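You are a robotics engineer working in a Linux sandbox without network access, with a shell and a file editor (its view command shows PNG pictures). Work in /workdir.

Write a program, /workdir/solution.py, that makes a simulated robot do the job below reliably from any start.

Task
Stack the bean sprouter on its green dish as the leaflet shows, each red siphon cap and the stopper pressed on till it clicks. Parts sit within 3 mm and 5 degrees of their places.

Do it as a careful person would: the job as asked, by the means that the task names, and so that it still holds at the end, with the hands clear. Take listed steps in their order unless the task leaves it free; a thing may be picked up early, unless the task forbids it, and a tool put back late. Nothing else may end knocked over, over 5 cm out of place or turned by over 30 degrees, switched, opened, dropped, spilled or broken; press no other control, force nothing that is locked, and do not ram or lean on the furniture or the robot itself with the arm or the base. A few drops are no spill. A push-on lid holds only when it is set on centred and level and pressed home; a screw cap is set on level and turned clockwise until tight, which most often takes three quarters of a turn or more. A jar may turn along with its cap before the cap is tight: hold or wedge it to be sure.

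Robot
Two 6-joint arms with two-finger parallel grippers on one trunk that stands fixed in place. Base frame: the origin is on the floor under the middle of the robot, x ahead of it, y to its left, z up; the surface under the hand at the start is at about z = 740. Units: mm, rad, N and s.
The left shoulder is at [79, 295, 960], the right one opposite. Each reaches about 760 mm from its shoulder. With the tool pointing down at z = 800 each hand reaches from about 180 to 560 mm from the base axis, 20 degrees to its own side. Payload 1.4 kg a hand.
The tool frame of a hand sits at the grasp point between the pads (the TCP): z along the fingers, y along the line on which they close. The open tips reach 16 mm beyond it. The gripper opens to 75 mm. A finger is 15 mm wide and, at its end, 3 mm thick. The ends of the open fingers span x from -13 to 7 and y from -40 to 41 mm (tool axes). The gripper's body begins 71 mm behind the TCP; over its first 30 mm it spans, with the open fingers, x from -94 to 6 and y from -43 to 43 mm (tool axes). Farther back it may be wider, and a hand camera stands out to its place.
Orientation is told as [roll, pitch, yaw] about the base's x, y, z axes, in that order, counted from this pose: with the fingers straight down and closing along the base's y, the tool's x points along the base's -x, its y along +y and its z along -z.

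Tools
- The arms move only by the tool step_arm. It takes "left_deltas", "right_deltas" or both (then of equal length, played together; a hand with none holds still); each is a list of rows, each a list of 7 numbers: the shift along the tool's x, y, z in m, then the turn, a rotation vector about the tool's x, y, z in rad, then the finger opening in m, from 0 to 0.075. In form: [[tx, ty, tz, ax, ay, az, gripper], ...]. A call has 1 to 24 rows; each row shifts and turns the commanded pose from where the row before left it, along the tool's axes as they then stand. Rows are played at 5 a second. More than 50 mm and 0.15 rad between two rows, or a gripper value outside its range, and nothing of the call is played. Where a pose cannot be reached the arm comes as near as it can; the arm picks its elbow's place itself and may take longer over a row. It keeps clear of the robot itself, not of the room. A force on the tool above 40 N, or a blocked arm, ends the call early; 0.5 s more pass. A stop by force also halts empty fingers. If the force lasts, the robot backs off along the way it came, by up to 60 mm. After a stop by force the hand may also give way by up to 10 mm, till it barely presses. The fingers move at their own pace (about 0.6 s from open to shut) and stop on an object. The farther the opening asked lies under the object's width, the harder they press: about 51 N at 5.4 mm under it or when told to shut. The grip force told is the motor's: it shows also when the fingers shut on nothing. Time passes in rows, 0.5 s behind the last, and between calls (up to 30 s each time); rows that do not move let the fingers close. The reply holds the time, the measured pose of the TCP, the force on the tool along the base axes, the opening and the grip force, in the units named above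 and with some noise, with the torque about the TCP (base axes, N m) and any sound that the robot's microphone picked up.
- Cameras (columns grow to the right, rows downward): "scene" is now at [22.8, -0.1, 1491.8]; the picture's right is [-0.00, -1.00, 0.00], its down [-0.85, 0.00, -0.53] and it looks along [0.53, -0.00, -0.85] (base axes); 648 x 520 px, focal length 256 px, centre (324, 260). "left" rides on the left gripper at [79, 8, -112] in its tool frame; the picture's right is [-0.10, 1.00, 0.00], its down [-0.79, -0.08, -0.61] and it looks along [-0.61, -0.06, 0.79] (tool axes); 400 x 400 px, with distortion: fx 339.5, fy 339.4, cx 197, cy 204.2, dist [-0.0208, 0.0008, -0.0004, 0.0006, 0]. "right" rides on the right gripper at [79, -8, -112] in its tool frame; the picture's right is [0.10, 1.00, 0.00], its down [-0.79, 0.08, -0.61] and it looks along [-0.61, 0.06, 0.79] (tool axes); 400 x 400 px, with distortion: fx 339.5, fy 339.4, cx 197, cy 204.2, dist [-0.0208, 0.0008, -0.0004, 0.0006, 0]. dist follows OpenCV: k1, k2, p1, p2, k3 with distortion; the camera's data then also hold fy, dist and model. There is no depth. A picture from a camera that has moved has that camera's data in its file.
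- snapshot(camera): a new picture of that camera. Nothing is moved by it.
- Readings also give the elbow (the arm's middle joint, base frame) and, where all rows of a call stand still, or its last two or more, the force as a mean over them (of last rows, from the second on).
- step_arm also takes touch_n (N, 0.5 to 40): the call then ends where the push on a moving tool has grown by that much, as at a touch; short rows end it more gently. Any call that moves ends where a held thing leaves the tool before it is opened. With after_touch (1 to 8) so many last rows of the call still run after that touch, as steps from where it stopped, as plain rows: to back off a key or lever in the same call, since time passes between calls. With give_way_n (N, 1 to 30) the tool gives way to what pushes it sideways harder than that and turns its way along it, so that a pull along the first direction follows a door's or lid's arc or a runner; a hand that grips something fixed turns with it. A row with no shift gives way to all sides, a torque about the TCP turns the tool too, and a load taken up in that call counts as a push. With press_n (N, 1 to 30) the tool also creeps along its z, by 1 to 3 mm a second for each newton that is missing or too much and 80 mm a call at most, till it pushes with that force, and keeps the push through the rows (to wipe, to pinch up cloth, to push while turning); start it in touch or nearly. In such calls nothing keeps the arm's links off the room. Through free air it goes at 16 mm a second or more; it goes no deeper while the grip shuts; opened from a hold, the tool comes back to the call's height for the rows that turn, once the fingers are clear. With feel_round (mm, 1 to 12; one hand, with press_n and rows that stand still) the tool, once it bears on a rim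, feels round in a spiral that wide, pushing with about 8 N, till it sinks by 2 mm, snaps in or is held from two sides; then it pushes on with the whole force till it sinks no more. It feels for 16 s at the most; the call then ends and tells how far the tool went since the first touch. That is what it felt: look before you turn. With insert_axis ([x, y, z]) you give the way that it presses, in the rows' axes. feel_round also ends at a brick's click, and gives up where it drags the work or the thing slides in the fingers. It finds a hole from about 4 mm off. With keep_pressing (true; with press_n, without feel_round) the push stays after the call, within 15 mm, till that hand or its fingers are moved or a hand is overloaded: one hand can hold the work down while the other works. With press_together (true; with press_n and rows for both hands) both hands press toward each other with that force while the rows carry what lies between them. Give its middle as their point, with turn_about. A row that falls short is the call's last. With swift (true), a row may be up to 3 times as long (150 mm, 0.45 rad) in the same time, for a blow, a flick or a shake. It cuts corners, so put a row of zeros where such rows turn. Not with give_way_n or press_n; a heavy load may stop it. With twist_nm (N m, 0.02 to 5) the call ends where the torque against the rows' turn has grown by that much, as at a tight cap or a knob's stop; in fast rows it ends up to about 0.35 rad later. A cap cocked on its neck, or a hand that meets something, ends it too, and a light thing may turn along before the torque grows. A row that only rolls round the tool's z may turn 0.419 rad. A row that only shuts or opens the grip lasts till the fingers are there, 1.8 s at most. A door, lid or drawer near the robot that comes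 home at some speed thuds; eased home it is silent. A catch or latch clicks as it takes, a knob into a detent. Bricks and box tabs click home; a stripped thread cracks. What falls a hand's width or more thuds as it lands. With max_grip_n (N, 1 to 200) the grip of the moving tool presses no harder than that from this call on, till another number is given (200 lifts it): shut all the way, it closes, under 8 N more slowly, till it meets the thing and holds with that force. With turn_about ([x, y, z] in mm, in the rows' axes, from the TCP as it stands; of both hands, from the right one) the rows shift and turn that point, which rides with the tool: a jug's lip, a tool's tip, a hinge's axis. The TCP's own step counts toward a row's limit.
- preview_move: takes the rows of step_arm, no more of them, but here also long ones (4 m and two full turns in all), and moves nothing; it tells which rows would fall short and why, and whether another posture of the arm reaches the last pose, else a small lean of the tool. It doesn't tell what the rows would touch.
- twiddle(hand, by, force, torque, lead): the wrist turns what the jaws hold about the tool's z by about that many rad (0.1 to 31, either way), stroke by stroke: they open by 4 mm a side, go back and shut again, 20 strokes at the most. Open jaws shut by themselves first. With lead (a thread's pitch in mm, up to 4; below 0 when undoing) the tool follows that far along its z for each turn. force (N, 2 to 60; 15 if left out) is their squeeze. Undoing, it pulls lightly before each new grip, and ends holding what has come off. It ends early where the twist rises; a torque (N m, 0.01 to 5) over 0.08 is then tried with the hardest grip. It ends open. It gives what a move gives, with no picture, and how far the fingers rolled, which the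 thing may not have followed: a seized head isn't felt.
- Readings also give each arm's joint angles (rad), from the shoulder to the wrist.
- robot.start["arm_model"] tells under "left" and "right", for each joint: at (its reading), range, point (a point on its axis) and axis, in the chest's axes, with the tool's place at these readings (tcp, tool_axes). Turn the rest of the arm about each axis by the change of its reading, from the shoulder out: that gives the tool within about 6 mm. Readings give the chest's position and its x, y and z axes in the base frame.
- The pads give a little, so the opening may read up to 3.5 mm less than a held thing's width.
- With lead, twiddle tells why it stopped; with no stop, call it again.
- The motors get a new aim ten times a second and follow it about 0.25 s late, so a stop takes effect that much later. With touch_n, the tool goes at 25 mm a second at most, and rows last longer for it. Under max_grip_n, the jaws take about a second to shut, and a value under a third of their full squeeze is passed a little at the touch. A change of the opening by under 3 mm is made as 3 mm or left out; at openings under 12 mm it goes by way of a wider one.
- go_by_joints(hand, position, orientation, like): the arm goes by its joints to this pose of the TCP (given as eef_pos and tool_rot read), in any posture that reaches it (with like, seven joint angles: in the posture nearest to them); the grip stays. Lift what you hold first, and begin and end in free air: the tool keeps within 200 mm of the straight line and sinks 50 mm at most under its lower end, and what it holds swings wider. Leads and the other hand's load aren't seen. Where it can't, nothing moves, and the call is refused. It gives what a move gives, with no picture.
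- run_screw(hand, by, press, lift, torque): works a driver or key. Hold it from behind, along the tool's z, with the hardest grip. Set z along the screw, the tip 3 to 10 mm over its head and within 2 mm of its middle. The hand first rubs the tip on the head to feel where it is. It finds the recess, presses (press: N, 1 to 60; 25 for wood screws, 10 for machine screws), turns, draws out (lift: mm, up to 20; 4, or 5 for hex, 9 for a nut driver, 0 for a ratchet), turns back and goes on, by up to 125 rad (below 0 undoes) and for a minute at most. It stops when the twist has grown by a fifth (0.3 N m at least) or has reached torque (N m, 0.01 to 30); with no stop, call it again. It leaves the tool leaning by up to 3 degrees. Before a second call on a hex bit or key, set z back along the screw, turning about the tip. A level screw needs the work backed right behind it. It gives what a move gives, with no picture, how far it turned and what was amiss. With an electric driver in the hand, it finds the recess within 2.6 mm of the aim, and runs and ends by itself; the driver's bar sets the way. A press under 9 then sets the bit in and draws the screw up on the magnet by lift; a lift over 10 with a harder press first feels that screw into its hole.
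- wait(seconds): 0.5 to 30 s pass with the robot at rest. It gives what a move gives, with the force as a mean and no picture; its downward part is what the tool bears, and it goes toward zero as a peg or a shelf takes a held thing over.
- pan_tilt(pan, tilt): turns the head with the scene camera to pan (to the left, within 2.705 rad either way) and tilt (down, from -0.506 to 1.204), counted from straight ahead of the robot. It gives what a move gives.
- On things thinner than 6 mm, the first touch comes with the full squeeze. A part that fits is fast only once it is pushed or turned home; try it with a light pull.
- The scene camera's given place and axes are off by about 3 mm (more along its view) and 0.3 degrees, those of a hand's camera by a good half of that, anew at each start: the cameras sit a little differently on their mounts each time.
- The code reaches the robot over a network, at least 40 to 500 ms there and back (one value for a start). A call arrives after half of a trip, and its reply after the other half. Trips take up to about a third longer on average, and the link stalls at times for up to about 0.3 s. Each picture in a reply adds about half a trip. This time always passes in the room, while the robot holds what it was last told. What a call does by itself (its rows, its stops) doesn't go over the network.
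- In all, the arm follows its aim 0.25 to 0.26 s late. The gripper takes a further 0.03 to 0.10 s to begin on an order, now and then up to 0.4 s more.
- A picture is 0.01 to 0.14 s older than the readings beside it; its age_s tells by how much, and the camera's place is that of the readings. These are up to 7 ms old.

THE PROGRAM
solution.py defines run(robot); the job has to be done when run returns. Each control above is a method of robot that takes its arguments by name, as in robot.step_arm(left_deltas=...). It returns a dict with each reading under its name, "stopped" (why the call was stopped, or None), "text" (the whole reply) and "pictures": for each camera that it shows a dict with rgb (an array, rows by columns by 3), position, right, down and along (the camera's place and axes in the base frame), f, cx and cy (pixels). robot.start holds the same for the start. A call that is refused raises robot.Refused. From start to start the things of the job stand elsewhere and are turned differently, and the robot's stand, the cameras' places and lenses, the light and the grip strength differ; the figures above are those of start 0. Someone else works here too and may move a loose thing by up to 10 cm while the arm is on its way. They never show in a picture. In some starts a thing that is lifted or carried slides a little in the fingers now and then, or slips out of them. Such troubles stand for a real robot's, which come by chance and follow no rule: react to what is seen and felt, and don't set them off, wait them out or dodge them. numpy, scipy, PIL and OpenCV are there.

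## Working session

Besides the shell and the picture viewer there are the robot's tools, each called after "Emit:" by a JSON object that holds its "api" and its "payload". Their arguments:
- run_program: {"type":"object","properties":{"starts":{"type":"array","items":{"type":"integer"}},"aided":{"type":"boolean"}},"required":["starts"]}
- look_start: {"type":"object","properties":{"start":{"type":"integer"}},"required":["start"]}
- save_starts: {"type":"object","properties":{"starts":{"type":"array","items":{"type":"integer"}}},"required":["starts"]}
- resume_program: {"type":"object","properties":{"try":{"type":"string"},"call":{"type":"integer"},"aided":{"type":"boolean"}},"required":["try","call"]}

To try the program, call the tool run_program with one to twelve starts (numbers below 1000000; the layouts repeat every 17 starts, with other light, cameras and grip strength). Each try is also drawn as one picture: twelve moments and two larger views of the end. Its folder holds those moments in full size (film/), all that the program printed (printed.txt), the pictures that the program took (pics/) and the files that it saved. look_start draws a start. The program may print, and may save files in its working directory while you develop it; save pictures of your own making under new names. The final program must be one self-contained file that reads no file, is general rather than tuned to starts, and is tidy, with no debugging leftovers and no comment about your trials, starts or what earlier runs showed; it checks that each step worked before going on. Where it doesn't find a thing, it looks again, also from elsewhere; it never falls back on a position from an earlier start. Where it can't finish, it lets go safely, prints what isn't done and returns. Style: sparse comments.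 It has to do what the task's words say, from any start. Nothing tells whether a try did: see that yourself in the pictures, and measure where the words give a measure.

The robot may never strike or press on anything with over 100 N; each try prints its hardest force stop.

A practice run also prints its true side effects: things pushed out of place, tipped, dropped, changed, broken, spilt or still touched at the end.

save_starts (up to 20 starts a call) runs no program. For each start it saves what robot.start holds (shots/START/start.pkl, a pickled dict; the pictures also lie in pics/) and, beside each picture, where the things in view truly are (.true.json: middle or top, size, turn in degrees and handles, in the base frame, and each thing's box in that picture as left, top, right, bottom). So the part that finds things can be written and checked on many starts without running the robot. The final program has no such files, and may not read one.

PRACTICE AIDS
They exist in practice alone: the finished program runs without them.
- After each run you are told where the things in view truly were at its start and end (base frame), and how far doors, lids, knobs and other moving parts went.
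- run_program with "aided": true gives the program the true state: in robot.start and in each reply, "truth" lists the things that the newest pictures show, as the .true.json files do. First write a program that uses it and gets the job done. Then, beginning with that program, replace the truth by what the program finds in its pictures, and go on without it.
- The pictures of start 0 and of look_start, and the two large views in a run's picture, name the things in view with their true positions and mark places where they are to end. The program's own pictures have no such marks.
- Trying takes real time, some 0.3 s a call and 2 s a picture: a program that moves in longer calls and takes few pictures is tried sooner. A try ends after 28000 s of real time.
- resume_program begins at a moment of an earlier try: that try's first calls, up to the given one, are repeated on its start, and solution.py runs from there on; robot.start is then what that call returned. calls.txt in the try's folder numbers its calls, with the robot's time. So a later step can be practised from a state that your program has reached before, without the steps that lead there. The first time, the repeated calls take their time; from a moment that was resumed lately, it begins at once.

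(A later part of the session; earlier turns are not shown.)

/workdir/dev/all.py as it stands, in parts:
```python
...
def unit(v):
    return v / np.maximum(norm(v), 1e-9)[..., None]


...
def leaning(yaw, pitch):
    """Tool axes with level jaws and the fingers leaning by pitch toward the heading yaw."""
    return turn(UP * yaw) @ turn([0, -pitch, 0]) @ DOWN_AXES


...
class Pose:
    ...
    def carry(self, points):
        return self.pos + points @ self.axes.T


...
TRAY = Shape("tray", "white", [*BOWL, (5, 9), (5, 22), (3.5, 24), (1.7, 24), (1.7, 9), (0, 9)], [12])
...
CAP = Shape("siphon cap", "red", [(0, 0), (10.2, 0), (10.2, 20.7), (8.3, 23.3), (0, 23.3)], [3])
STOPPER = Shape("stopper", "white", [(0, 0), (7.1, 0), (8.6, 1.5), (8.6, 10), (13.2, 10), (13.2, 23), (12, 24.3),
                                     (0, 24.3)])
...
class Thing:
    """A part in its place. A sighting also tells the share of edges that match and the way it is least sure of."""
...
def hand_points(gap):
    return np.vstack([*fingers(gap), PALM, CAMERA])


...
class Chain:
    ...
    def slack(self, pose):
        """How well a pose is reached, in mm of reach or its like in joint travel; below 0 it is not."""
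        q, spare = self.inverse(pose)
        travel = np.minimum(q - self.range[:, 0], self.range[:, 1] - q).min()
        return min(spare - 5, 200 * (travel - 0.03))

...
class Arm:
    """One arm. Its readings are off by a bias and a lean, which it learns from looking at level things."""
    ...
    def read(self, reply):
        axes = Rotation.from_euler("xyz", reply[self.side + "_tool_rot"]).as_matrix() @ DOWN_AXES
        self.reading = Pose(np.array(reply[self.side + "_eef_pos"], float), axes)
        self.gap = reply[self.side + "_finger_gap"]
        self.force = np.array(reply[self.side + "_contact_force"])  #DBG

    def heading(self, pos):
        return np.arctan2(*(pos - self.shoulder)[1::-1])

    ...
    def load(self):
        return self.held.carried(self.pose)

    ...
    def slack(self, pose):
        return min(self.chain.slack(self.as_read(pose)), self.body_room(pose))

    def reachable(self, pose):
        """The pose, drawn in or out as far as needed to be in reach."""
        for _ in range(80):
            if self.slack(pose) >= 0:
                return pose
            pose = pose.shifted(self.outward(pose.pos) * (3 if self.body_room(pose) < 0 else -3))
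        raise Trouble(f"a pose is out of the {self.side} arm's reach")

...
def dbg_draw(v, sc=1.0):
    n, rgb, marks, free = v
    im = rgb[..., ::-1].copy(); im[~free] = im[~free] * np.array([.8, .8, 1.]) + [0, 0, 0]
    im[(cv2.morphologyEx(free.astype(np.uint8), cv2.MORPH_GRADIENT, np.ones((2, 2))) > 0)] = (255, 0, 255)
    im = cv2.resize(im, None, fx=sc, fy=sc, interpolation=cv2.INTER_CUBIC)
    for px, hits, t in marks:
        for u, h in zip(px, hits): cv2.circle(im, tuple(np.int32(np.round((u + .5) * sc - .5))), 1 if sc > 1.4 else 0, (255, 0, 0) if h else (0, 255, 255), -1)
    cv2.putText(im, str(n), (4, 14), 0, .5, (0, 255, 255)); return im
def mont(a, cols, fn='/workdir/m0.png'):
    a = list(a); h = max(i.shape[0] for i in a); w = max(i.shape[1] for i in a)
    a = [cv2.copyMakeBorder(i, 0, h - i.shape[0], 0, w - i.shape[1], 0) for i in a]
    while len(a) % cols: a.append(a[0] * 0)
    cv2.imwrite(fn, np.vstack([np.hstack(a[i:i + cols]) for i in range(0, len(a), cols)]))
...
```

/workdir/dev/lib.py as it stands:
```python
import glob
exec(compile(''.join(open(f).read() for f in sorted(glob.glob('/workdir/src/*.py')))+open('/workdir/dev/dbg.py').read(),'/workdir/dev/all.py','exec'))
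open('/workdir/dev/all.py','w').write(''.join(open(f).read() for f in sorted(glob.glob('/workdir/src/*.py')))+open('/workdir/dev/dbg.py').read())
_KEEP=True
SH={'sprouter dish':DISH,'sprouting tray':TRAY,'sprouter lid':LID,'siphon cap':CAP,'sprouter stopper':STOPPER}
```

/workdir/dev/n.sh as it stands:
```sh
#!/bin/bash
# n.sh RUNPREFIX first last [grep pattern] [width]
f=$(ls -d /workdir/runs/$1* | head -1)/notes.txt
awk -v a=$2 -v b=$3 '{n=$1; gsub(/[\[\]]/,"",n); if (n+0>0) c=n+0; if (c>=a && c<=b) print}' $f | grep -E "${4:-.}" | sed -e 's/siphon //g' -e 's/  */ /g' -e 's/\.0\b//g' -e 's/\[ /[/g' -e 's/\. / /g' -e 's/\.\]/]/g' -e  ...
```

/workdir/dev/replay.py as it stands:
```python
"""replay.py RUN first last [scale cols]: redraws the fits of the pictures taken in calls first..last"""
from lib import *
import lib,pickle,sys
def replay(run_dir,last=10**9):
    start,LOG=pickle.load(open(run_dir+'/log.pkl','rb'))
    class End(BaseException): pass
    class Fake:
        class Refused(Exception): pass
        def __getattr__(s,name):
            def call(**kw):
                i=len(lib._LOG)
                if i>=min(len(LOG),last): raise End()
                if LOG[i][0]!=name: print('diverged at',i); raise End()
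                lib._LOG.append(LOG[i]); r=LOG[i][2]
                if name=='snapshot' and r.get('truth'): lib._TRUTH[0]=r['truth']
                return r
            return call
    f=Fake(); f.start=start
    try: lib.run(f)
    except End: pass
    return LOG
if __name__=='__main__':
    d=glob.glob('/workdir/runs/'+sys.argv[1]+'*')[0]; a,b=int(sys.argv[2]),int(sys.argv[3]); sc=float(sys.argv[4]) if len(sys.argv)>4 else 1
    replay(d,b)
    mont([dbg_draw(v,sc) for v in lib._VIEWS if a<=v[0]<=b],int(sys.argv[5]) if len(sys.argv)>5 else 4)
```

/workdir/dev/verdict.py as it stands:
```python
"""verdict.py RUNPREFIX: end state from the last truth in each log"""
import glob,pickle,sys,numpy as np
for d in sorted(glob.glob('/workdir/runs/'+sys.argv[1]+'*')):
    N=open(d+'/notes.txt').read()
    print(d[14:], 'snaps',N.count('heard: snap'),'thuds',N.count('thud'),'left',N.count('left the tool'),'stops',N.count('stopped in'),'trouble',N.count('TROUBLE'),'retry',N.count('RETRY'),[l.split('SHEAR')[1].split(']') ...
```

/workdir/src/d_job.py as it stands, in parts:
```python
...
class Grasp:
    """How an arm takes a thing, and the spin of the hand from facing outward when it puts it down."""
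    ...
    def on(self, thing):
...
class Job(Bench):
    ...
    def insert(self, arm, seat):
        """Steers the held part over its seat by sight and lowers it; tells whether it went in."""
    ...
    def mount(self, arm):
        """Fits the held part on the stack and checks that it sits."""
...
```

```bash
cd /workdir && python3 dev/verdict.py 020; for s in 59 64; do dev/n.sh 020_start$s 0 900 'SHEAR|shear' 120; done; dev/n.sh 020_start62 100 130 . 170
```

```text
020_start57 snaps 4 thuds 0 left 0 stops 0 trouble 1 retry 0 [' [-0.1  1.8]', ' [-0.6 -0.8]']
020_start58 snaps 4 thuds 0 left 0 stops 0 trouble 1 retry 0 [' [-3.1 -1.5]', ' [-0.  -0.3]']
020_start59 snaps 4 thuds 0 left 0 stops 0 trouble 1 retry 0 [' [-3.1 -0.6]', ' [-1.1 -0.7]']
020_start60 snaps 4 thuds 0 left 0 stops 0 trouble 0 retry 0 [' [-1.6 -0.7]', ' [-1.6  0.7]', ' [-0.2  0.5]']
020_start61 snaps 4 thuds 0 left 0 stops 0 trouble 0 retry 0 [' [-2.3 -2.6]', ' [-0.5  0.2]']
020_start62 snaps 4 thuds 0 left 2 stops 2 trouble 6 retry 0 [' [-0.3 -1.7]', ' [ 0.9 -0.2]']
020_start63 snaps 4 thuds 0 left 0 stops 0 trouble 1 retry 0 [' [-1.5  0.9]', ' [-0.4 -0.7]']
020_start64 snaps 4 thuds 0 left 0 stops 0 trouble 0 retry 0 [' [-2.1  0.3]', ' [-0.6  0.4]']
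020_start65 snaps 4 thuds 0 left 0 stops 0 trouble 2 retry 0 [' [-2.6 -2.7]', ' [0.1 0.2]']
020_start66 snaps 4 thuds 0 left 0 stops 0 trouble 0 retry 0 [' [-1.8  1.2]', ' [-0.3 -0.9]']
020_start67 snaps 4 thuds 0 left 0 stops 0 trouble 0 retry 0 [' [-3.  -0.3]', ' [ 0.  -0.2]']
020_start68 snaps 4 thuds 0 left 1 stops 1 trouble 1 retry 0 [' [-0.9 -1.4]', ' [-0.4 -0.1]']
[356] SHEAR [-3.1 -0.6] dish 466 4 740 t0 ; stopper 462 3 900 t0
[367] shear [-2 -0.4 0] lag [-0.3 0.7 -3] dish 466 4 740 t0 ; stopper 462 3 901 t0
[369] shear [-2.3 -0.5 0] lag [-1.3 0.7 -3.2] dish 466 4 740 t0 ; stopper 462 3 901 t0
[371] shear [-1.6 0.2 0] lag [-2 1.1 -2.8] dish 466 4 740 t0 ; stopper 462 3 901 t0
[373] shear [-1.7 -0.7 0] lag [-1.9 0.9 -3.5] dish 466 4 740 t0 ; stopper 463 2 901 t0
[375] shear [-1.6 -0.8 0] lag [-2.5 0.3 -3] dish 466 4 740 t0 ; stopper 463 2 901 t1
[377] shear [-1.3 -0.2 0] lag [-3.1 0.6 -3.2] dish 466 4 740 t0 ; stopper 464 3 901 t1
[379] shear [-1.2 -0.1 0] lag [-3.7 0.5 -3.2] dish 466 4 740 t0 ; stopper 464 3 901 t1
[387] SHEAR [-1.1 -0.7] dish 466 4 740 t0 ; stopper 464 3 900 t0
[374] SHEAR [-2.1 0.3] dish 434 16 740 t0 ; stopper 431 16 900 t0
[384] shear [-1.5 0.8 0] lag [1.4 0.1 2.4] dish 434 16 740 t0 ; stopper 431 17 900 t0
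[386] shear [-1.5 0.8 0] lag [0.6 0.6 2.3] dish 434 16 740 t0 ; stopper 431 17 900 t0
[388] shear [-1.2 0.6 0] lag [-0.1 1 2.1] dish 434 16 740 t0 ; stopper 432 16 900 t0
[390] shear [-0.9 0.3 0] lag [-0.3 1 2.1] dish 434 16 740 t0 ; stopper 432 16 900 t0
[398] SHEAR [-0.6 0.4] dish 434 16 740 t0 ; stopper 432 16 900 t0
[101] held cap [5.6 -0.2 25.1] tilt[-21 0.2] m0.94 moved 0.37 0.99 19.80
[105] sees left tray [506.6 -7.4 769.3] tilt[1.2 -0.4] m0.96 [1.4 -0.1 -0] [-4.9 5.5 -0.1]
[107] held cap [5.6 -0.3 25.2] tilt[-21.1 0.3] m0.95 moved 0.08 0.15 19.80
[108] held cap [5.6 -0.3 25.1] tilt[-21.1 0.3] m0.95 moved 0.05 0.06 19.80
[109] views [1.8 -1.2 51.6] [1.5 -0.3 51.3] 0.97 | [2 -1 51.4]
[109] off [2.2 -0.8 43.9] cap [507.8 -15.1 824.1] tilt[-0.3 -0.3] m0.95 lag [1.7 0 3.3] | tray 506 -12 773 t0 ; cap 508 -13 824 t3
[111] held cap [5.6 -0.3 25.2] tilt[-21.1 0.2] m0.94 moved 0.08 0.14 19.80
[112] views [0.3 -2 40.4] [0.2 -1.3 40.4] 0.92 | [0 -2 40.4]
[112] off [0.7 -1.7 33] cap [506.2 -16 813.2] tilt[0.3 0.2] m0.94 lag [1.6 -1.3 2.8] | tray 506 -12 773 t0 ; cap 506 -14 813 t2
[114] held cap [5.6 -0.3 25.1] tilt[-21.1 0.2] m0.95 moved 0.07 0.01 19.80
[115] views [0.2 0.7 36.8] [0 1.4 36.8] 0.97 | [0 1 36.4]
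[115] off [0.5 1 29.4] cap [506.1 -13.3 809.6] tilt[0.1 0] m0.95 lag [1.9 0.3 4.7] | tray 506 -12 773 t0 ; cap 506 -11 810 t2
[117] held cap [5.7 -0.3 25] tilt[-21.1 0.2] m0.95 moved 0.11 0.06 19.80
[118] views [-0.2 0.5 32.8] [-0.2 1.3 32.6] 0.97 | [0 1 32.4]
[118] off [0.3 0.9 25.2] cap [505.8 -13.4 805.4] tilt[0.3 0.1] m0.95 lag [1.8 1.1 4.4] | tray 506 -12 773 t0 ; cap 506 -11 806 t2
[119] lowered [-1 0 0.5] lag [3.8 2.3 10.4]
[120] !! ['right hand out of reach, approached as far as the arm can: row 1 (row 1: the arm would meet the other arm; short by 5 mm and 0.017 rad)'] t=231.9
[120] press 20 [0 -0.7 2] [0 0.2 0.1] False
[121] !! ['right hand out of reach, approached as far as the arm can: row 1 (row 1: the arm would meet the other arm; short by 16 mm and 0.052 rad)'] t=232.8
[121] press 25 [0 -1.2 2.5] [0 0.2 0] False
[122] !! ['right hand out of reach, approached as far as the arm can: row 1 (row 1: the arm would meet the other arm; short by 18 mm and 0.052 rad)'] t=233.7
[122] press 30 [-0.8 -1.2 2.2] [0 0.2 0] False
[122] TROUBLE no click was heard
[125] PUT cap [340 -16 740] tilt[0 -0] m0.95
[130] down at [-3.9 -2.8 -0.4] lag [-0.3 0.7 7.5]
```

```bash
cd /workdir && dev/n.sh 020_start62 250 262 . 170;  dev/n.sh 020_start62 312 330 . 170; dev/n.sh 020_start62 380 396 . 170; dev/n.sh 020_start57 150 164 . 170;  dev/n.sh 020_start59 4 18 . 170; dev/n.sh 020_start65 42 60 . 170
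```

```text
[250] views [0.6 -1 32.8] [0.7 -0.5 33.7] 1.00 | [1 0 32.4]
[250] off [0.9 -0.9 26] cap [506.5 -15.2 843.4] tilt[0 0.2] m0.93 lag [1.5 -2.6 -6.6] | tray 507 -10 810 t0 ; cap 508 -10 843 t2
[252] held cap [12.5 0.1 24.5] tilt[-27.5 -1.2] m0.93 moved 0.01 0.04 18.90
[253] views [-0.2 -0.4 30.9] [-0.1 0 31.5] 0.96 | [0 0 31.4]
[253] off [0.1 -0.3 24] cap [505.6 -14.6 841.4] tilt[-0 0.1] m0.93 lag [1.1 -2.6 -6.1] | tray 507 -10 810 t0 ; cap 507 -10 841 t2
[256] lowered [-2.9 -1 1.8] lag [5.1 1.2 9.2]
[257] !! ['right hand out of reach, approached as far as the arm can: row 2 (row 2: the arm would meet the other arm; short by 6 mm and 0.017 rad)'] t=461.4
[257] press 20 [2.6 2.1 3.1] [0.5 -0.8 -0.5] False
[258] !! ['right hand out of reach, approached as far as the arm can: row 1 (row 1: the arm would meet the other arm; short by 18 mm and 0.052 rad)'] t=462.3
[258] press 25 [1.2 1.1 3] [0.4 -0.8 -0.7] False
[259] !! ['right hand out of reach, approached as far as the arm can: row 1 (row 1: the arm would meet the other arm; short by 19 mm and 0.052 rad)'] t=463.2
[259] press 30 [1.1 0.6 3.1] [0.4 -0.8 -0.7] False
[259] TROUBLE no click was heard
[262] PUT cap [388 -64 740] m0.93
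[314] stack 10 0.75 [-2.4 -0.1 0]
[314] survey dish [505.6 -14.3 740] m0.98 | lid [385.6 -270.6 740] m0.93 tray [642.3 -232.7 740] m0.95 cap [402 20 740] m0.83 stopper [538 -228 740] m0.97 150
[314] PICK tray [642.3 -232.7 740] m0.95 right [-40 25 0] 1.74
[316] seen tray [640 -240 739.2] tilt[0.4 0.4] m0.91 tray 642 -232 740 t0
[318] seen tray [639.5 -242 739.5] tilt[0.3 0.5] m0.93 tray 642 -232 740 t0
[323] at grasp [3.2 -3.6 22.4] lag [12.7 -18.2 38.4]
[323] gap 27.80
[326] TROUBLE the grip on the tray failed
[328] stack 10 0.79 [-2.2 -0.2 0]
[328] survey dish [505.6 -14.3 740] m0.98 | lid [385.5 -270.5 740] m0.93 tray [659.2 -226 740] m0.91 cap [402 20 740] m0.83 stopper [538 -228 740] m0.97 150
[328] PICK tray [659.2 -226 740] m0.91 right [-20 30 0] 2.54
[382] seen cap [394.4 19.6 740.5] tilt[0.2 0.1] m0.88 cap 400 22 740 t0
[384] seen cap [393.3 19.7 741.5] tilt[0.4 0.1] m0.84 cap 400 22 740 t0
[389] at grasp [-7.3 6.9 -9.8] lag [1 -1.1 -1.8]
[389] gap 44.20
[392] TROUBLE the grip on the cap failed
[395] stack 10 0.74 [1.8 -3 0]
[395] survey dish [505.6 -14.3 740] m0.98 | lid [385.6 -270.6 740] m0.93 cap [402 20 740] m0.83 stopper [538 -228 740] m0.97 150
[395] PICK cap [402 20 740] m0.83 left [30 35 0] 3.38
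[150] stack 10 0.75 [-0.4 0.9 0]
[150] survey dish [436 20.7 740] m0.97 | lid [351.8 -167.7 740] m0.93 tray [557.6 -168 740] m0.97 cap [328 46 740] m0.90 cap [620 158 740] m0.85 stopper [408 146 740] m0.
[150] PICK cap [328 46 740] m0.90 left [30 25 0] 1.33
[153] seen cap [323.8 45.1 742.2] tilt[0.1 -0.2] m0.87 cap 330 38 740 t0
[155] seen cap [324.5 44.6 741.6] tilt[0.2 -0.3] m0.85 cap 330 38 740 t0
[160] at grasp [-4.7 4 -4.2] lag [6.3 -2.7 5.7]
[160] gap 44.00
[163] TROUBLE the grip on the cap failed
[4] survey dish [543.2 57.5 740] m0.95 | lid [345.3 -220.7 740] m0.92 tray [301 245.7 740] m1.00 tray [521.4 250.7 740] m0.99 tray [522 -244.8 740] m0.97 cap [340 92 740]
[4] site 2.90 [472 -4 740]
[4] PICK dish [543.2 57.5 740] m0.95 left [10 20 0] 0.73
[7] seen dish [550.6 48.1 740.3] tilt[-0.8 -1.1] m0.83 dish 547 52 740 t0
[9] seen dish [550.8 49 740.9] tilt[-0.7 -0.9] m0.92 dish 547 52 740 t0
[14] at grasp [10.1 -2.3 26.8] lag [26.1 -13 42.8]
[14] gap 28.40
[17] TROUBLE the grip on the dish failed
[44] survey dish [422.6 -11.8 740] m0.97 | lid [379.5 -248 740] m0.93 tray [375.5 230.8 740] m1.00 tray [568.4 209.7 740] m0.97 tray [622 -158.3 740] m0.96 cap [408 70 74
[44] site 1.50 [422.6 -11.8 740] cap [408 70 740] m0.86
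[44] PICK cap [408 70 740] m0.86 right [50 20 0] 7.39
[47] seen None cap 409 66 740 t0
[47] TROUBLE the cap is not where it was
[50] survey dish [422.6 -11.8 740] m0.97 | lid [379.5 -247.8 740] m0.93 tray [375.5 230.7 740] m1.00 tray [568.4 209.7 740] m0.97 tray [622 -158.3 740] m0.97 cap [662 68 
[50] site 1.50 [422.6 -11.8 740] cap [408 70 740] m0.76
[50] PICK cap [408 70 740] m0.76 right [50 20 0] 10.35
[53] seen None cap 409 66 740 t0
[53] TROUBLE the cap is not where it was
[56] survey dish [422.7 -12 740] m0.97 | lid [379.5 -247.9 740] m0.93 tray [375.5 230.7 740] m1.00 tray [568.4 209.8 740] m0.97 tray [622 -158.3 740] m0.97 cap [662 68 74
[56] site 1.50 [422.7 -12 740] cap [408 70 740] m0.66
[56] PICK cap [408 70 740] m0.66 left [-50 30 0] 10.93
[59] seen cap [405.6 60 744.3] tilt[-0.1 0.1] m0.89 cap 409 66 740 t0
```

```bash
cd /workdir && cat > dev/calls.py <<'E'
import glob,pickle,sys,numpy as np
np.set_printoptions(precision=2,suppress=True,linewidth=200)
d=glob.glob('/workdir/runs/'+sys.argv[1]+'*')[0]
start,LOG=pickle.load(open(d+'/log.pkl','rb'))
for i in range(int(sys.argv[2])-1,int(sys.argv[3])):
    n,kw,r=LOG[i]
    if n=='snapshot': print(i+1,'snap',kw['camera']); continue
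    sides=[k.split('_')[0] for k in kw if k.endswith('deltas')] if len(sys.argv)<5 else ['left','right']
    for s in sides: print(i+1,s,len(list(kw.values())[0]),r[s+'_eef_pos'],np.array(r[s+'_tool_rot']),'F',np.round(r[s+'_contact_force']),'q',np.array(r[s+'_joint angles'])[[0,1,3,4,5,6]])
E
python3 - <<'E'
import pickle,numpy as np
s,_=pickle.load(open('/workdir/runs/020_start62/log.pkl','rb')); print(np.array(s['arm_model']['left']['range']).round(2).tolist())
E
python3 dev/calls.py 020_start62 381 389; python3 dev/calls.py 020_start62 315 323; python3 dev/calls.py 020_start59 6 14; dev/n.sh 020_start59 18 26 . 100;  python3 dev/calls.py 020_start62 119 119 b; python3 dev/calls.py 020_start62 256 256 b;  dev/n.sh 020_start62 378 381 PICK; dev/n.sh 020_start65 1 44 'site|PUT|down'
```

```text
[[-2.58, 3.02], [-1.54, 2.06], [0.0, 0.0], [0.03, 3.05], [-1.54, 1.54], [0.03, 3.11], [-2.06, 2.06]]
381 left 6 [377.4, 39.1, 830.9] [-0.03 -0.61 -0.49] F [-0. -0.  1.] q [0.7  0.35 2.12 0.07 1.66 0.18]
382 snap left
383 left 7 [398.7, 20.0, 808.5] [-0.04 -0.6  -0.49] F [-0.  1.  1.] q [0.71 0.5  2.01 0.04 1.66 0.18]
384 snap left
385 left 7 [414.9, 13.2, 794.3] [-0.03 -0.69 -0.47] F [-9.  6. 11.] q [ 0.71  0.55  2.04 -0.13  1.7   0.18]
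386 left 3 [415.4, 13.4, 791.8] [-0.03 -0.71 -0.47] F [-7.  3. 10.] q [ 0.71  0.56  2.06 -0.18  1.7   0.18]
387 left 3 [417.1, 12.1, 791.1] [-0.04 -0.74 -0.47] F [-4.  2. 10.] q [ 0.71  0.56  2.08 -0.23  1.7   0.18]
388 left 3 [392.6, 27.9, 755.8] [-0.03 -0.63 -0.49] F [-0.  1.  1.] q [ 0.7   0.61  2.12 -0.22  1.67  0.18]
389 left 3 [390.6, 28.8, 756.2] [-0.03 -0.61 -0.49] F [-2.  1.  0.] q [ 0.7   0.61  2.1  -0.17  1.66  0.18]
315 right 24 [566.0, -263.7, 838.1] [-0.06 -0.43 -0.56] F [ 0. -0. -0.] q [0.12 0.86 1.16 0.81 1.89 0.64]
316 snap right
317 right 7 [592.3, -289.2, 815.5] [-0.07 -0.44 -0.56] F [-0. -0.  1.] q [0.07 1.   1.01 0.81 1.88 0.59]
318 snap right
319 right 7 [605.8, -291.0, 800.7] [-0.03 -0.49 -0.57] F [-6. -1.  9.] q [0.07 1.01 1.05 0.69 1.88 0.58]
320 right 3 [605.9, -288.9, 800.4] [-0.02 -0.5  -0.57] F [ 2. -1. 10.] q [0.07 1.   1.07 0.67 1.88 0.58]
321 right 3 [605.8, -288.0, 800.6] [-0.02 -0.51 -0.57] F [ 2. -0. 10.] q [0.07 1.   1.09 0.65 1.89 0.59]
322 right 3 [605.8, -286.9, 800.1] [-0.03 -0.52 -0.58] F [ 1. -0. 11.] q [0.08 0.99 1.11 0.64 1.9  0.59]
323 right 3 [605.7, -286.4, 800.2] [-0.03 -0.53 -0.58] F [ 6. -0. 10.] q [0.08 0.98 1.13 0.61 1.91 0.6 ]
6 left 6 [523.1, 131.1, 839.5] [-0.   -0.35 -0.29] F [-1.  0.  0.] q [0.35 0.79 1.28 0.72 1.59 0.06]
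7 snap left
8 left 7 [564.0, 110.4, 817.8] [ 0.02 -0.36 -0.3 ] F [-4.  3.  0.] q [0.37 1.03 0.93 0.83 1.62 0.07]
9 snap left
10 left 7 [575.3, 106.2, 801.5] [ 0.02 -0.41 -0.3 ] F [ 2. -1.  8.] q [0.37 1.05 0.97 0.71 1.62 0.07]
11 left 3 [575.2, 106.6, 801.3] [ 0.01 -0.43 -0.3 ] F [ 1. -1.  8.] q [0.37 1.03 1.02 0.67 1.62 0.07]
12 left 3 [574.9, 107.3, 800.8] [ 0.02 -0.45 -0.3 ] F [ 2. -3. 11.] q [0.37 1.   1.07 0.63 1.62 0.06]
13 left 3 [575.0, 108.2, 801.1] [ 0.02 -0.46 -0.3 ] F [ 1. -1. 10.] q [0.36 0.98 1.11 0.59 1.62 0.06]
14 left 3 [574.9, 108.6, 800.9] [ 0.02 -0.48 -0.3 ] F [ 1. -2. 10.] q [0.36 0.97 1.15 0.55 1.62 0.06]
[20] survey dish [543 58.7 740] m0.96 | lid [345.2 -220.8 740] m0.92 tray [301 245.7 740] m1.00 tray
[20] site 2.90 [472 -4 740]
[20] PICK dish [543 58.7 740] m0.96 left [50 20 0] 1.64
[23] seen dish [548.1 48.6 744.9] tilt[-1.3 -0.2] m0.84 dish 547 52 740 t0
[25] seen dish [547.6 49.7 745.9] tilt[-0.5 1.1] m0.75 dish 547 52 740 t0
119 left 12 [399.0, 68.9, 921.1] [-0.03 -0.48 -0.59] F [-1.  2. -0.] q [ 0.58  0.28  1.77  0.61  1.53 -0.01]
119 right 12 [500.6, -8.4, 808.6] [-0.01 -0.39  0.58] F [-3. -2.  2.] q [0.59 0.95 1.12 0.68 1.59 0.01]
256 left 3 [396.1, 75.0, 948.0] [-0.03 -0.49 -0.59] F [-0.  1.  1.] q [ 0.57  0.23  1.72  0.7   1.53 -0.02]
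256 right 3 [503.1, -5.1, 848.7] [-0.04 -0.51  0.58] F [1. 0. 1.] q [0.6  0.8  1.26 0.57 1.62 0.02]
[379] PICK cap [402 20 740] m0.83 left [10 35 0] 3.06
[3] site 3.91 [424 -28 740] stopper [410 -58 740] m0.99
[13] PUT stopper [448 -160 740] tilt[-0 -0] m0.75
[18] down at [-2.1 -0.1 -0.4] lag [2.5 1.3 7.2]
[24] site 2.41 [424 -28 740]
[35] PUT dish [424 -28 740] tilt[-0 0] m0.78
[38] down at [0 0.8 6.6] lag [-0.4 9.2 10.9]
[44] site 1.50 [422.6 -11.8 740] cap [408 70 740] m0.86
```

```bash
cd /workdir && python3 dev/replay.py 020_start59 7 9 1 2 && cp m0.png m1.png && python3 - <<'E'
import sys; sys.path.insert(0,'dev')
from replay import *
replay(glob.glob('/workdir/runs/020_start62')[0],385)
ims=[dbg_draw(v) for v in lib._VIEWS if v[0] in(316,318,382,384)]
m=cv2.imread('/workdir/m1.png')
mont([m[:,:400],ims[0],ims[2],m[:,400:],ims[1],ims[3]],3)
E
```

```text
(no output)
```

View /workdir/m0.png

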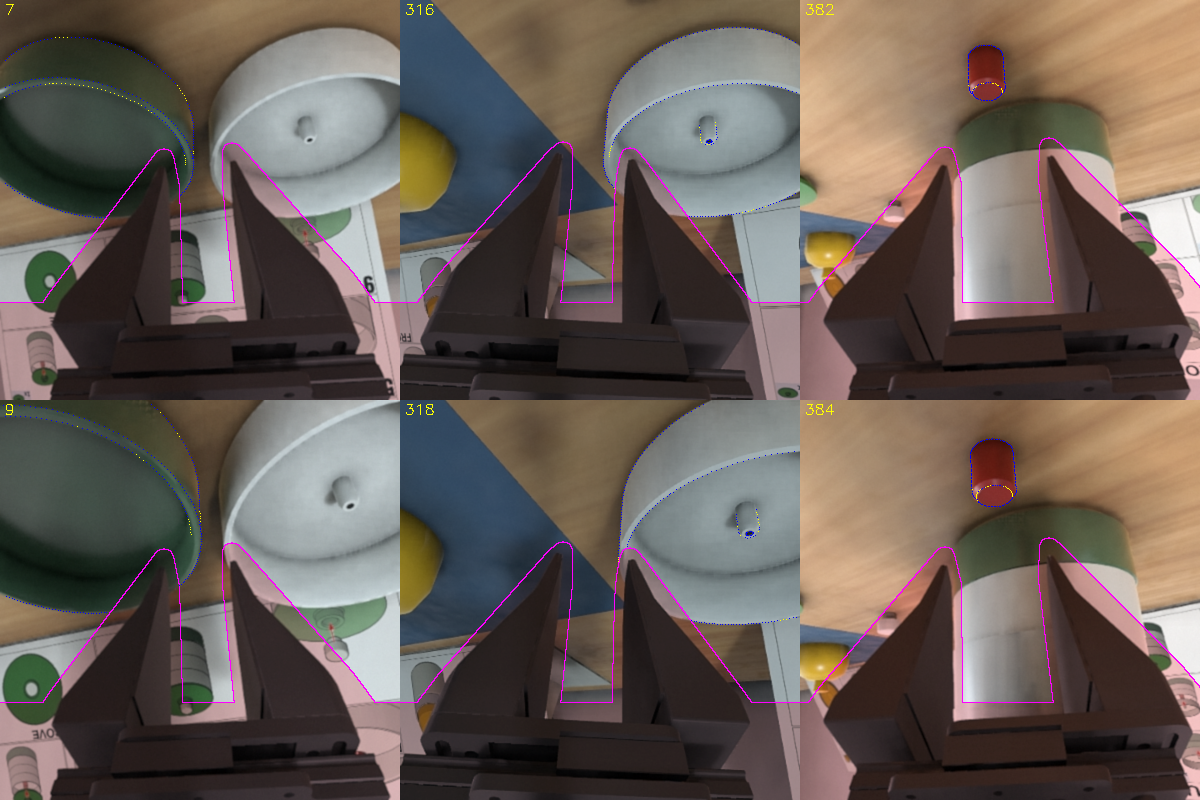

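```bash
cd /workdir && cat > dev/t19.py <<'E'
from lib import *
import pickle
from scipy.spatial import cKDTree
class R: pass
for d in sorted(glob.glob('/workdir/runs/020*'))[3:7]:
    start,LOG=pickle.load(open(d+'/log.pkl','rb'))
    r=R(); r.start=start
    arms=[Arm(r,'left'),Arm(r,'right')]
    out=[]
    for i,(n,kw,rep) in enumerate(LOG):
        if n!='step_arm': continue
        for a in arms: a.read(rep)
        P=[a.reading.carry(hand_points(round(a.gap))) for a in arms]
        dd,j=cKDTree(P[0]).query(P[1]); k=dd.argmin()
        out.append((round(dd.min()),i+1,'meet' in rep['text'],hand_points(round(arms[0].gap))[j[k]].round(),hand_points(round(arms[1].gap))[k].round()))
    print(d[-7:],min(out,key=lambda o:o[0]),[o[0] for o in out if o[2]])
for site in ([410,0],[440,100],[440,-60],[470,0],[510,0],[540,0]):
  for n,shape in((2,CAP),(4,CAP),(5,STOPPER),(1,TRAY)):
    row=[]
    for ang in (None,1.5,1.6,1.7):
        best=999;sl=999
        for h,w in(arms,arms[::-1]):
            topz=740+[0,0,33,70,107,145][n]
            p=np.r_[site,0.6*(topz+20)+0.4*760]
            yaw=w.heading(p) if ang is None else h.heading(p)-w.sign*ang
            axes=leaning(yaw,np.radians(28)); vp=Pose(p-axes@w.mount.carry((320+8*n)*unit(np.array([0,-.24,1]))),axes)
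            sl=min(sl,w.slack(vp)); vp=w.reachable(vp)
            for pitch in (0.25,0.7):
              for up in(7,50):
                t=Thing(shape,np.r_[site,topz+up]); g=Grasp(h,h.heading(t.foot),pitch,0,0).on(t)
                best=min(best,cKDTree(vp.carry(hand_points(75))).query(g.carry(hand_points(20)))[0].min())
        row.append((round(best),round(sl)))
    print(site,n,row)
E
cd dev; python3 t19.py
```

```text
start60 (29, 115, False, array([   6.,  -48., -220.]), array([-94.,  48., -71.])) []
start61 (25, 114, False, array([   6.,  -48., -220.]), array([-94.,  48., -71.])) []
start62 (11, 123, False, array([-94., -48., -71.]), array([ -27.,   48., -220.])) [12, 12, 12, 14, 14, 14]
start63 (29, 124, False, array([-94., -48., -71.]), array([   6.,   48., -220.])) []
[410, 0] 2 [(39, 49), (42, 65), (44, 77), (40, 93)]
[410, 0] 4 [(50, 43), (54, 54), (58, 66), (56, 83)]
[410, 0] 5 [(57, 39), (61, 48), (63, 61), (57, 79)]
[410, 0] 1 [(96, 48), (100, 64), (101, 82), (96, 97)]
[440, 100] 2 [(32, 30), (42, 50), (44, 68), (40, 89)]
[440, 100] 4 [(42, 17), (54, 40), (58, 60), (56, 83)]
[440, 100] 5 [(52, 11), (61, 35), (63, 56), (57, 79)]
[440, 100] 1 [(88, 36), (100, 55), (101, 72), (96, 92)]
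[440, -60] 2 [(33, 50), (42, 66), (44, 81), (40, 101)]
[440, -60] 4 [(44, 38), (54, 55), (58, 72), (56, 93)]
[440, -60] 5 [(53, 31), (61, 49), (63, 68), (57, 90)]
[440, -60] 1 [(90, 54), (100, 71), (101, 86), (96, 105)]
[470, 0] 2 [(30, 96), (42, 129), (44, 146), (40, 145)]
[470, 0] 4 [(40, 89), (54, 119), (58, 128), (56, 118)]
[470, 0] 5 [(49, 84), (61, 114), (63, 106), (57, 96)]
[470, 0] 1 [(86, 95), (100, 135), (101, 151), (96, 154)]
[510, 0] 2 [(22, 129), (42, 131), (44, 120), (40, 106)]
[510, 0] 4 [(36, 122), (54, 108), (58, 97), (56, 83)]
[510, 0] 5 [(40, 113), (61, 94), (63, 83), (57, 69)]
[510, 0] 1 [(80, 128), (100, 138), (101, 127), (96, 114)]
[540, 0] 2 [(18, 127), (42, 103), (44, 91), (40, 76)]
[540, 0] 4 [(33, 107), (54, 82), (58, 70), (56, 55)]
[540, 0] 5 [(35, 94), (61, 69), (63, 56), (57, 42)]
[540, 0] 1 [(76, 134), (100, 110), (101, 98), (96, 84)]
```

```bash
cd /workdir && dev/n.sh 020_start62 13 28 . 250;  dev/n.sh 020_start62 445 464 . 200; dev/n.sh 020_start68 30 48 . 200
```

```text
[13] gap 3.50
[15] held dish [8.9 63.6 26.2] tilt[-24.3 -1.7] m0.79 moved 3.17 2.05 3.50
[15] PUT dish [508 -4 740] tilt[0 -0] m0.79
[16] !! ['stopped in row 7 (right hand): the held thing left the tool; the commanded pose is now the measured one'] t=36.4
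[16] TROUBLE the right arm stopped: the part has slipped out
[19] survey dish [530.1 -45.9 740] m0.98 | lid [385.6 -270.6 740] m0.93 tray [424.2 153.8 740] m1.00 tray [618.2 199 740] m0.96 tray [641.9 -232.5 740] m0.95 cap [402 20 740] m0.82 cap [322 -42 740] m0.79 cap [396 -58 740] m0.78 stopper [538 -228 740
[19] site 4.76 [508 -4 740]
[19] PICK dish [530.1 -45.9 740] m0.98 right [-10 20 0] 0.72
[22] seen dish [532.4 -41.9 740.6] tilt[-1 0.7] m0.90 dish 531 -44 740 t0
[24] seen dish [531.7 -41.1 740.4] tilt[-1 0.6] m0.94 dish 531 -44 740 t0
[27] at grasp [-0.3 -0.2 -0.2] lag [0.7 0.7 3.8]
[28] gap 3.80
[445] at grasp [-0.3 0.3 0.3] lag [-12.3 -10.4 3.1]
[446] gap 31.40
[448] held lid [10.5 0.3 33.1] tilt[-26.1 -1.4] m0.95 moved 0.85 0.32 31.40
[451] sees left tray [507 -8.4 842.1] tilt[1 -1.1] m0.65 [2.2 0.3 -0] [-8.2 3.9 0]
[452] !! ['stopped in row 13 (right hand): the held thing left the tool; the commanded pose is now the measured one'] t=808
[452] TROUBLE the right arm stopped: the part has slipped out
[457] stack 10 0.76 [-0.3 -1.4 0]
[457] survey dish [505.6 -14.3 740] m0.98 | lid [459.9 -178.4 740] m0.93 stopper [538 -228 740] m0.97 149
[457] PICK lid [459.9 -178.4 740] m0.93 right [0 30 0] 1.62
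[459] seen lid [458.2 -179.1 738.6] tilt[0.5 0.3] m0.88 lid 458 -178 740 t0
[461] seen lid [457.8 -178.8 739.2] tilt[0.4 0.3] m0.93 lid 458 -178 740 t0
[463] at grasp [0.7 0.7 0.3] lag [1.3 1 2.9]
[464] gap 31.40
[30] seen dish [593.8 82.8 742.2] tilt[0.4 0.9] m0.81 dish 596 84 740 t0
[32] at grasp [-0.3 0.8 -0.7] lag [0.5 -1.1 1.9]
[33] gap 4.80
[35] held dish [8.8 -64.7 29.6] tilt[-23.4 0] m0.77 moved 1.42 0.87 4.40
[35] PUT dish [436 -16 740] tilt[0 -0] m0.77
[36] !! ['stopped in row 7 (left hand): the held thing left the tool; the commanded pose is now the measured one'] t=86.4
[36] TROUBLE the left arm stopped: the part has slipped out
[39] survey dish [542.3 77 740] m0.98 | lid [403.1 -211 740] m0.94 tray [645.7 253.8 740] m0.95 tray [596.1 -193.6 740] m0.92 tray [405.5 275.2 740] m0.89 cap [484 -140 740] m0.86 cap [436 154 740] m0
[39] site 2.50 [436 -16 740]
[39] PICK dish [542.3 77 740] m0.98 left [20 15 0] 0.68
[42] seen dish [540.3 71.2 743] tilt[0.4 1.3] m0.91 dish 544 77 740 t0
[44] seen dish [541.5 74.2 743.6] tilt[0.4 1.5] m0.92 dish 544 77 740 t0
[48] at grasp [-0.1 0.1 -1.1] lag [0.1 -1.5 2]
```

```bash
cd /workdir && dev/n.sh 020_start62 436 445 . 200; python3 dev/calls.py 020_start62 438 448; grep -h 'at grasp' runs/020*/notes.txt | python3 -c "
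import sys,re,numpy as np
L=[np.array([float(x) for x in re.findall(r'-?\d+\.?\d*',l.split('lag')[1])]) for l in sys.stdin]
print(np.sort([round(float(np.hypot(*l[:2])),1) for l in L])[::-1][:25])"
```

```text
[436] stack 10 0.76 [-0.3 -1.5 0]
[436] survey dish [505.6 -14.3 740] m0.98 | lid [385.5 -270.5 740] m0.93 stopper [538 -228 740] m0.97 149
[436] PICK lid [385.5 -270.5 740] m0.93 right [0 30 0] 1.52
[438] seen lid [382.7 -275.4 738.2] tilt[0.5 0.5] m0.93 lid 383 -271 740 t0
[440] seen lid [382.7 -276.9 738.6] tilt[0.5 0.5] m0.93 lid 383 -271 740 t0
[445] at grasp [-0.3 0.3 0.3] lag [-12.3 -10.4 3.1]
438 snap right
439 right 6 [364.4, -280.7, 817.8] [-0.06 -0.47  0.12] F [-2.  0.  0.] q [ 0.09  0.11  2.45  0.11  1.61 -0.03]
440 snap right
441 right 7 [367.1, -283.8, 779.1] [-0.06 -0.48  0.12] F [ 0. -0.  1.] q [ 0.08  0.25  2.5  -0.09  1.61 -0.04]
442 right 3 [366.7, -281.1, 772.6] [-0.06 -0.47  0.12] F [-1. -1.  1.] q [ 0.09  0.28  2.49 -0.11  1.61 -0.03]
443 right 3 [373.7, -276.4, 773.8] [-0.06 -0.48  0.12] F [-1. -2.  1.] q [ 0.1   0.29  2.47 -0.11  1.62 -0.02]
444 right 2 [377.7, -273.9, 775.0] [-0.06 -0.48  0.12] F [-2. -1.  1.] q [ 0.11  0.3   2.45 -0.1   1.62 -0.01]
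445 right 2 [378.3, -272.9, 774.5] [-0.06 -0.48  0.12] F [-4. -2.  2.] q [ 0.11  0.3   2.45 -0.1   1.62 -0.01]
446 right 3 [378.8, -272.8, 774.7] [-0.06 -0.48  0.12] F [-1.  0.  1.] q [ 0.11  0.3   2.45 -0.1   1.62 -0.01]
447 right 5 [375.0, -273.6, 795.0] [-0.06 -0.47  0.12] F [-0. -1. -2.] q [ 0.11  0.23  2.43  0.02  1.62 -0.01]
448 snap right
[29.2 23.1 22.2 16.1 15.9  8.5  6.9  5.2  4.5  3.8  3.6  3.6  3.6  3.5
  3.4  3.3  3.1  3.1  3.   2.9  2.9  2.9  2.8  2.8  2.8]
```

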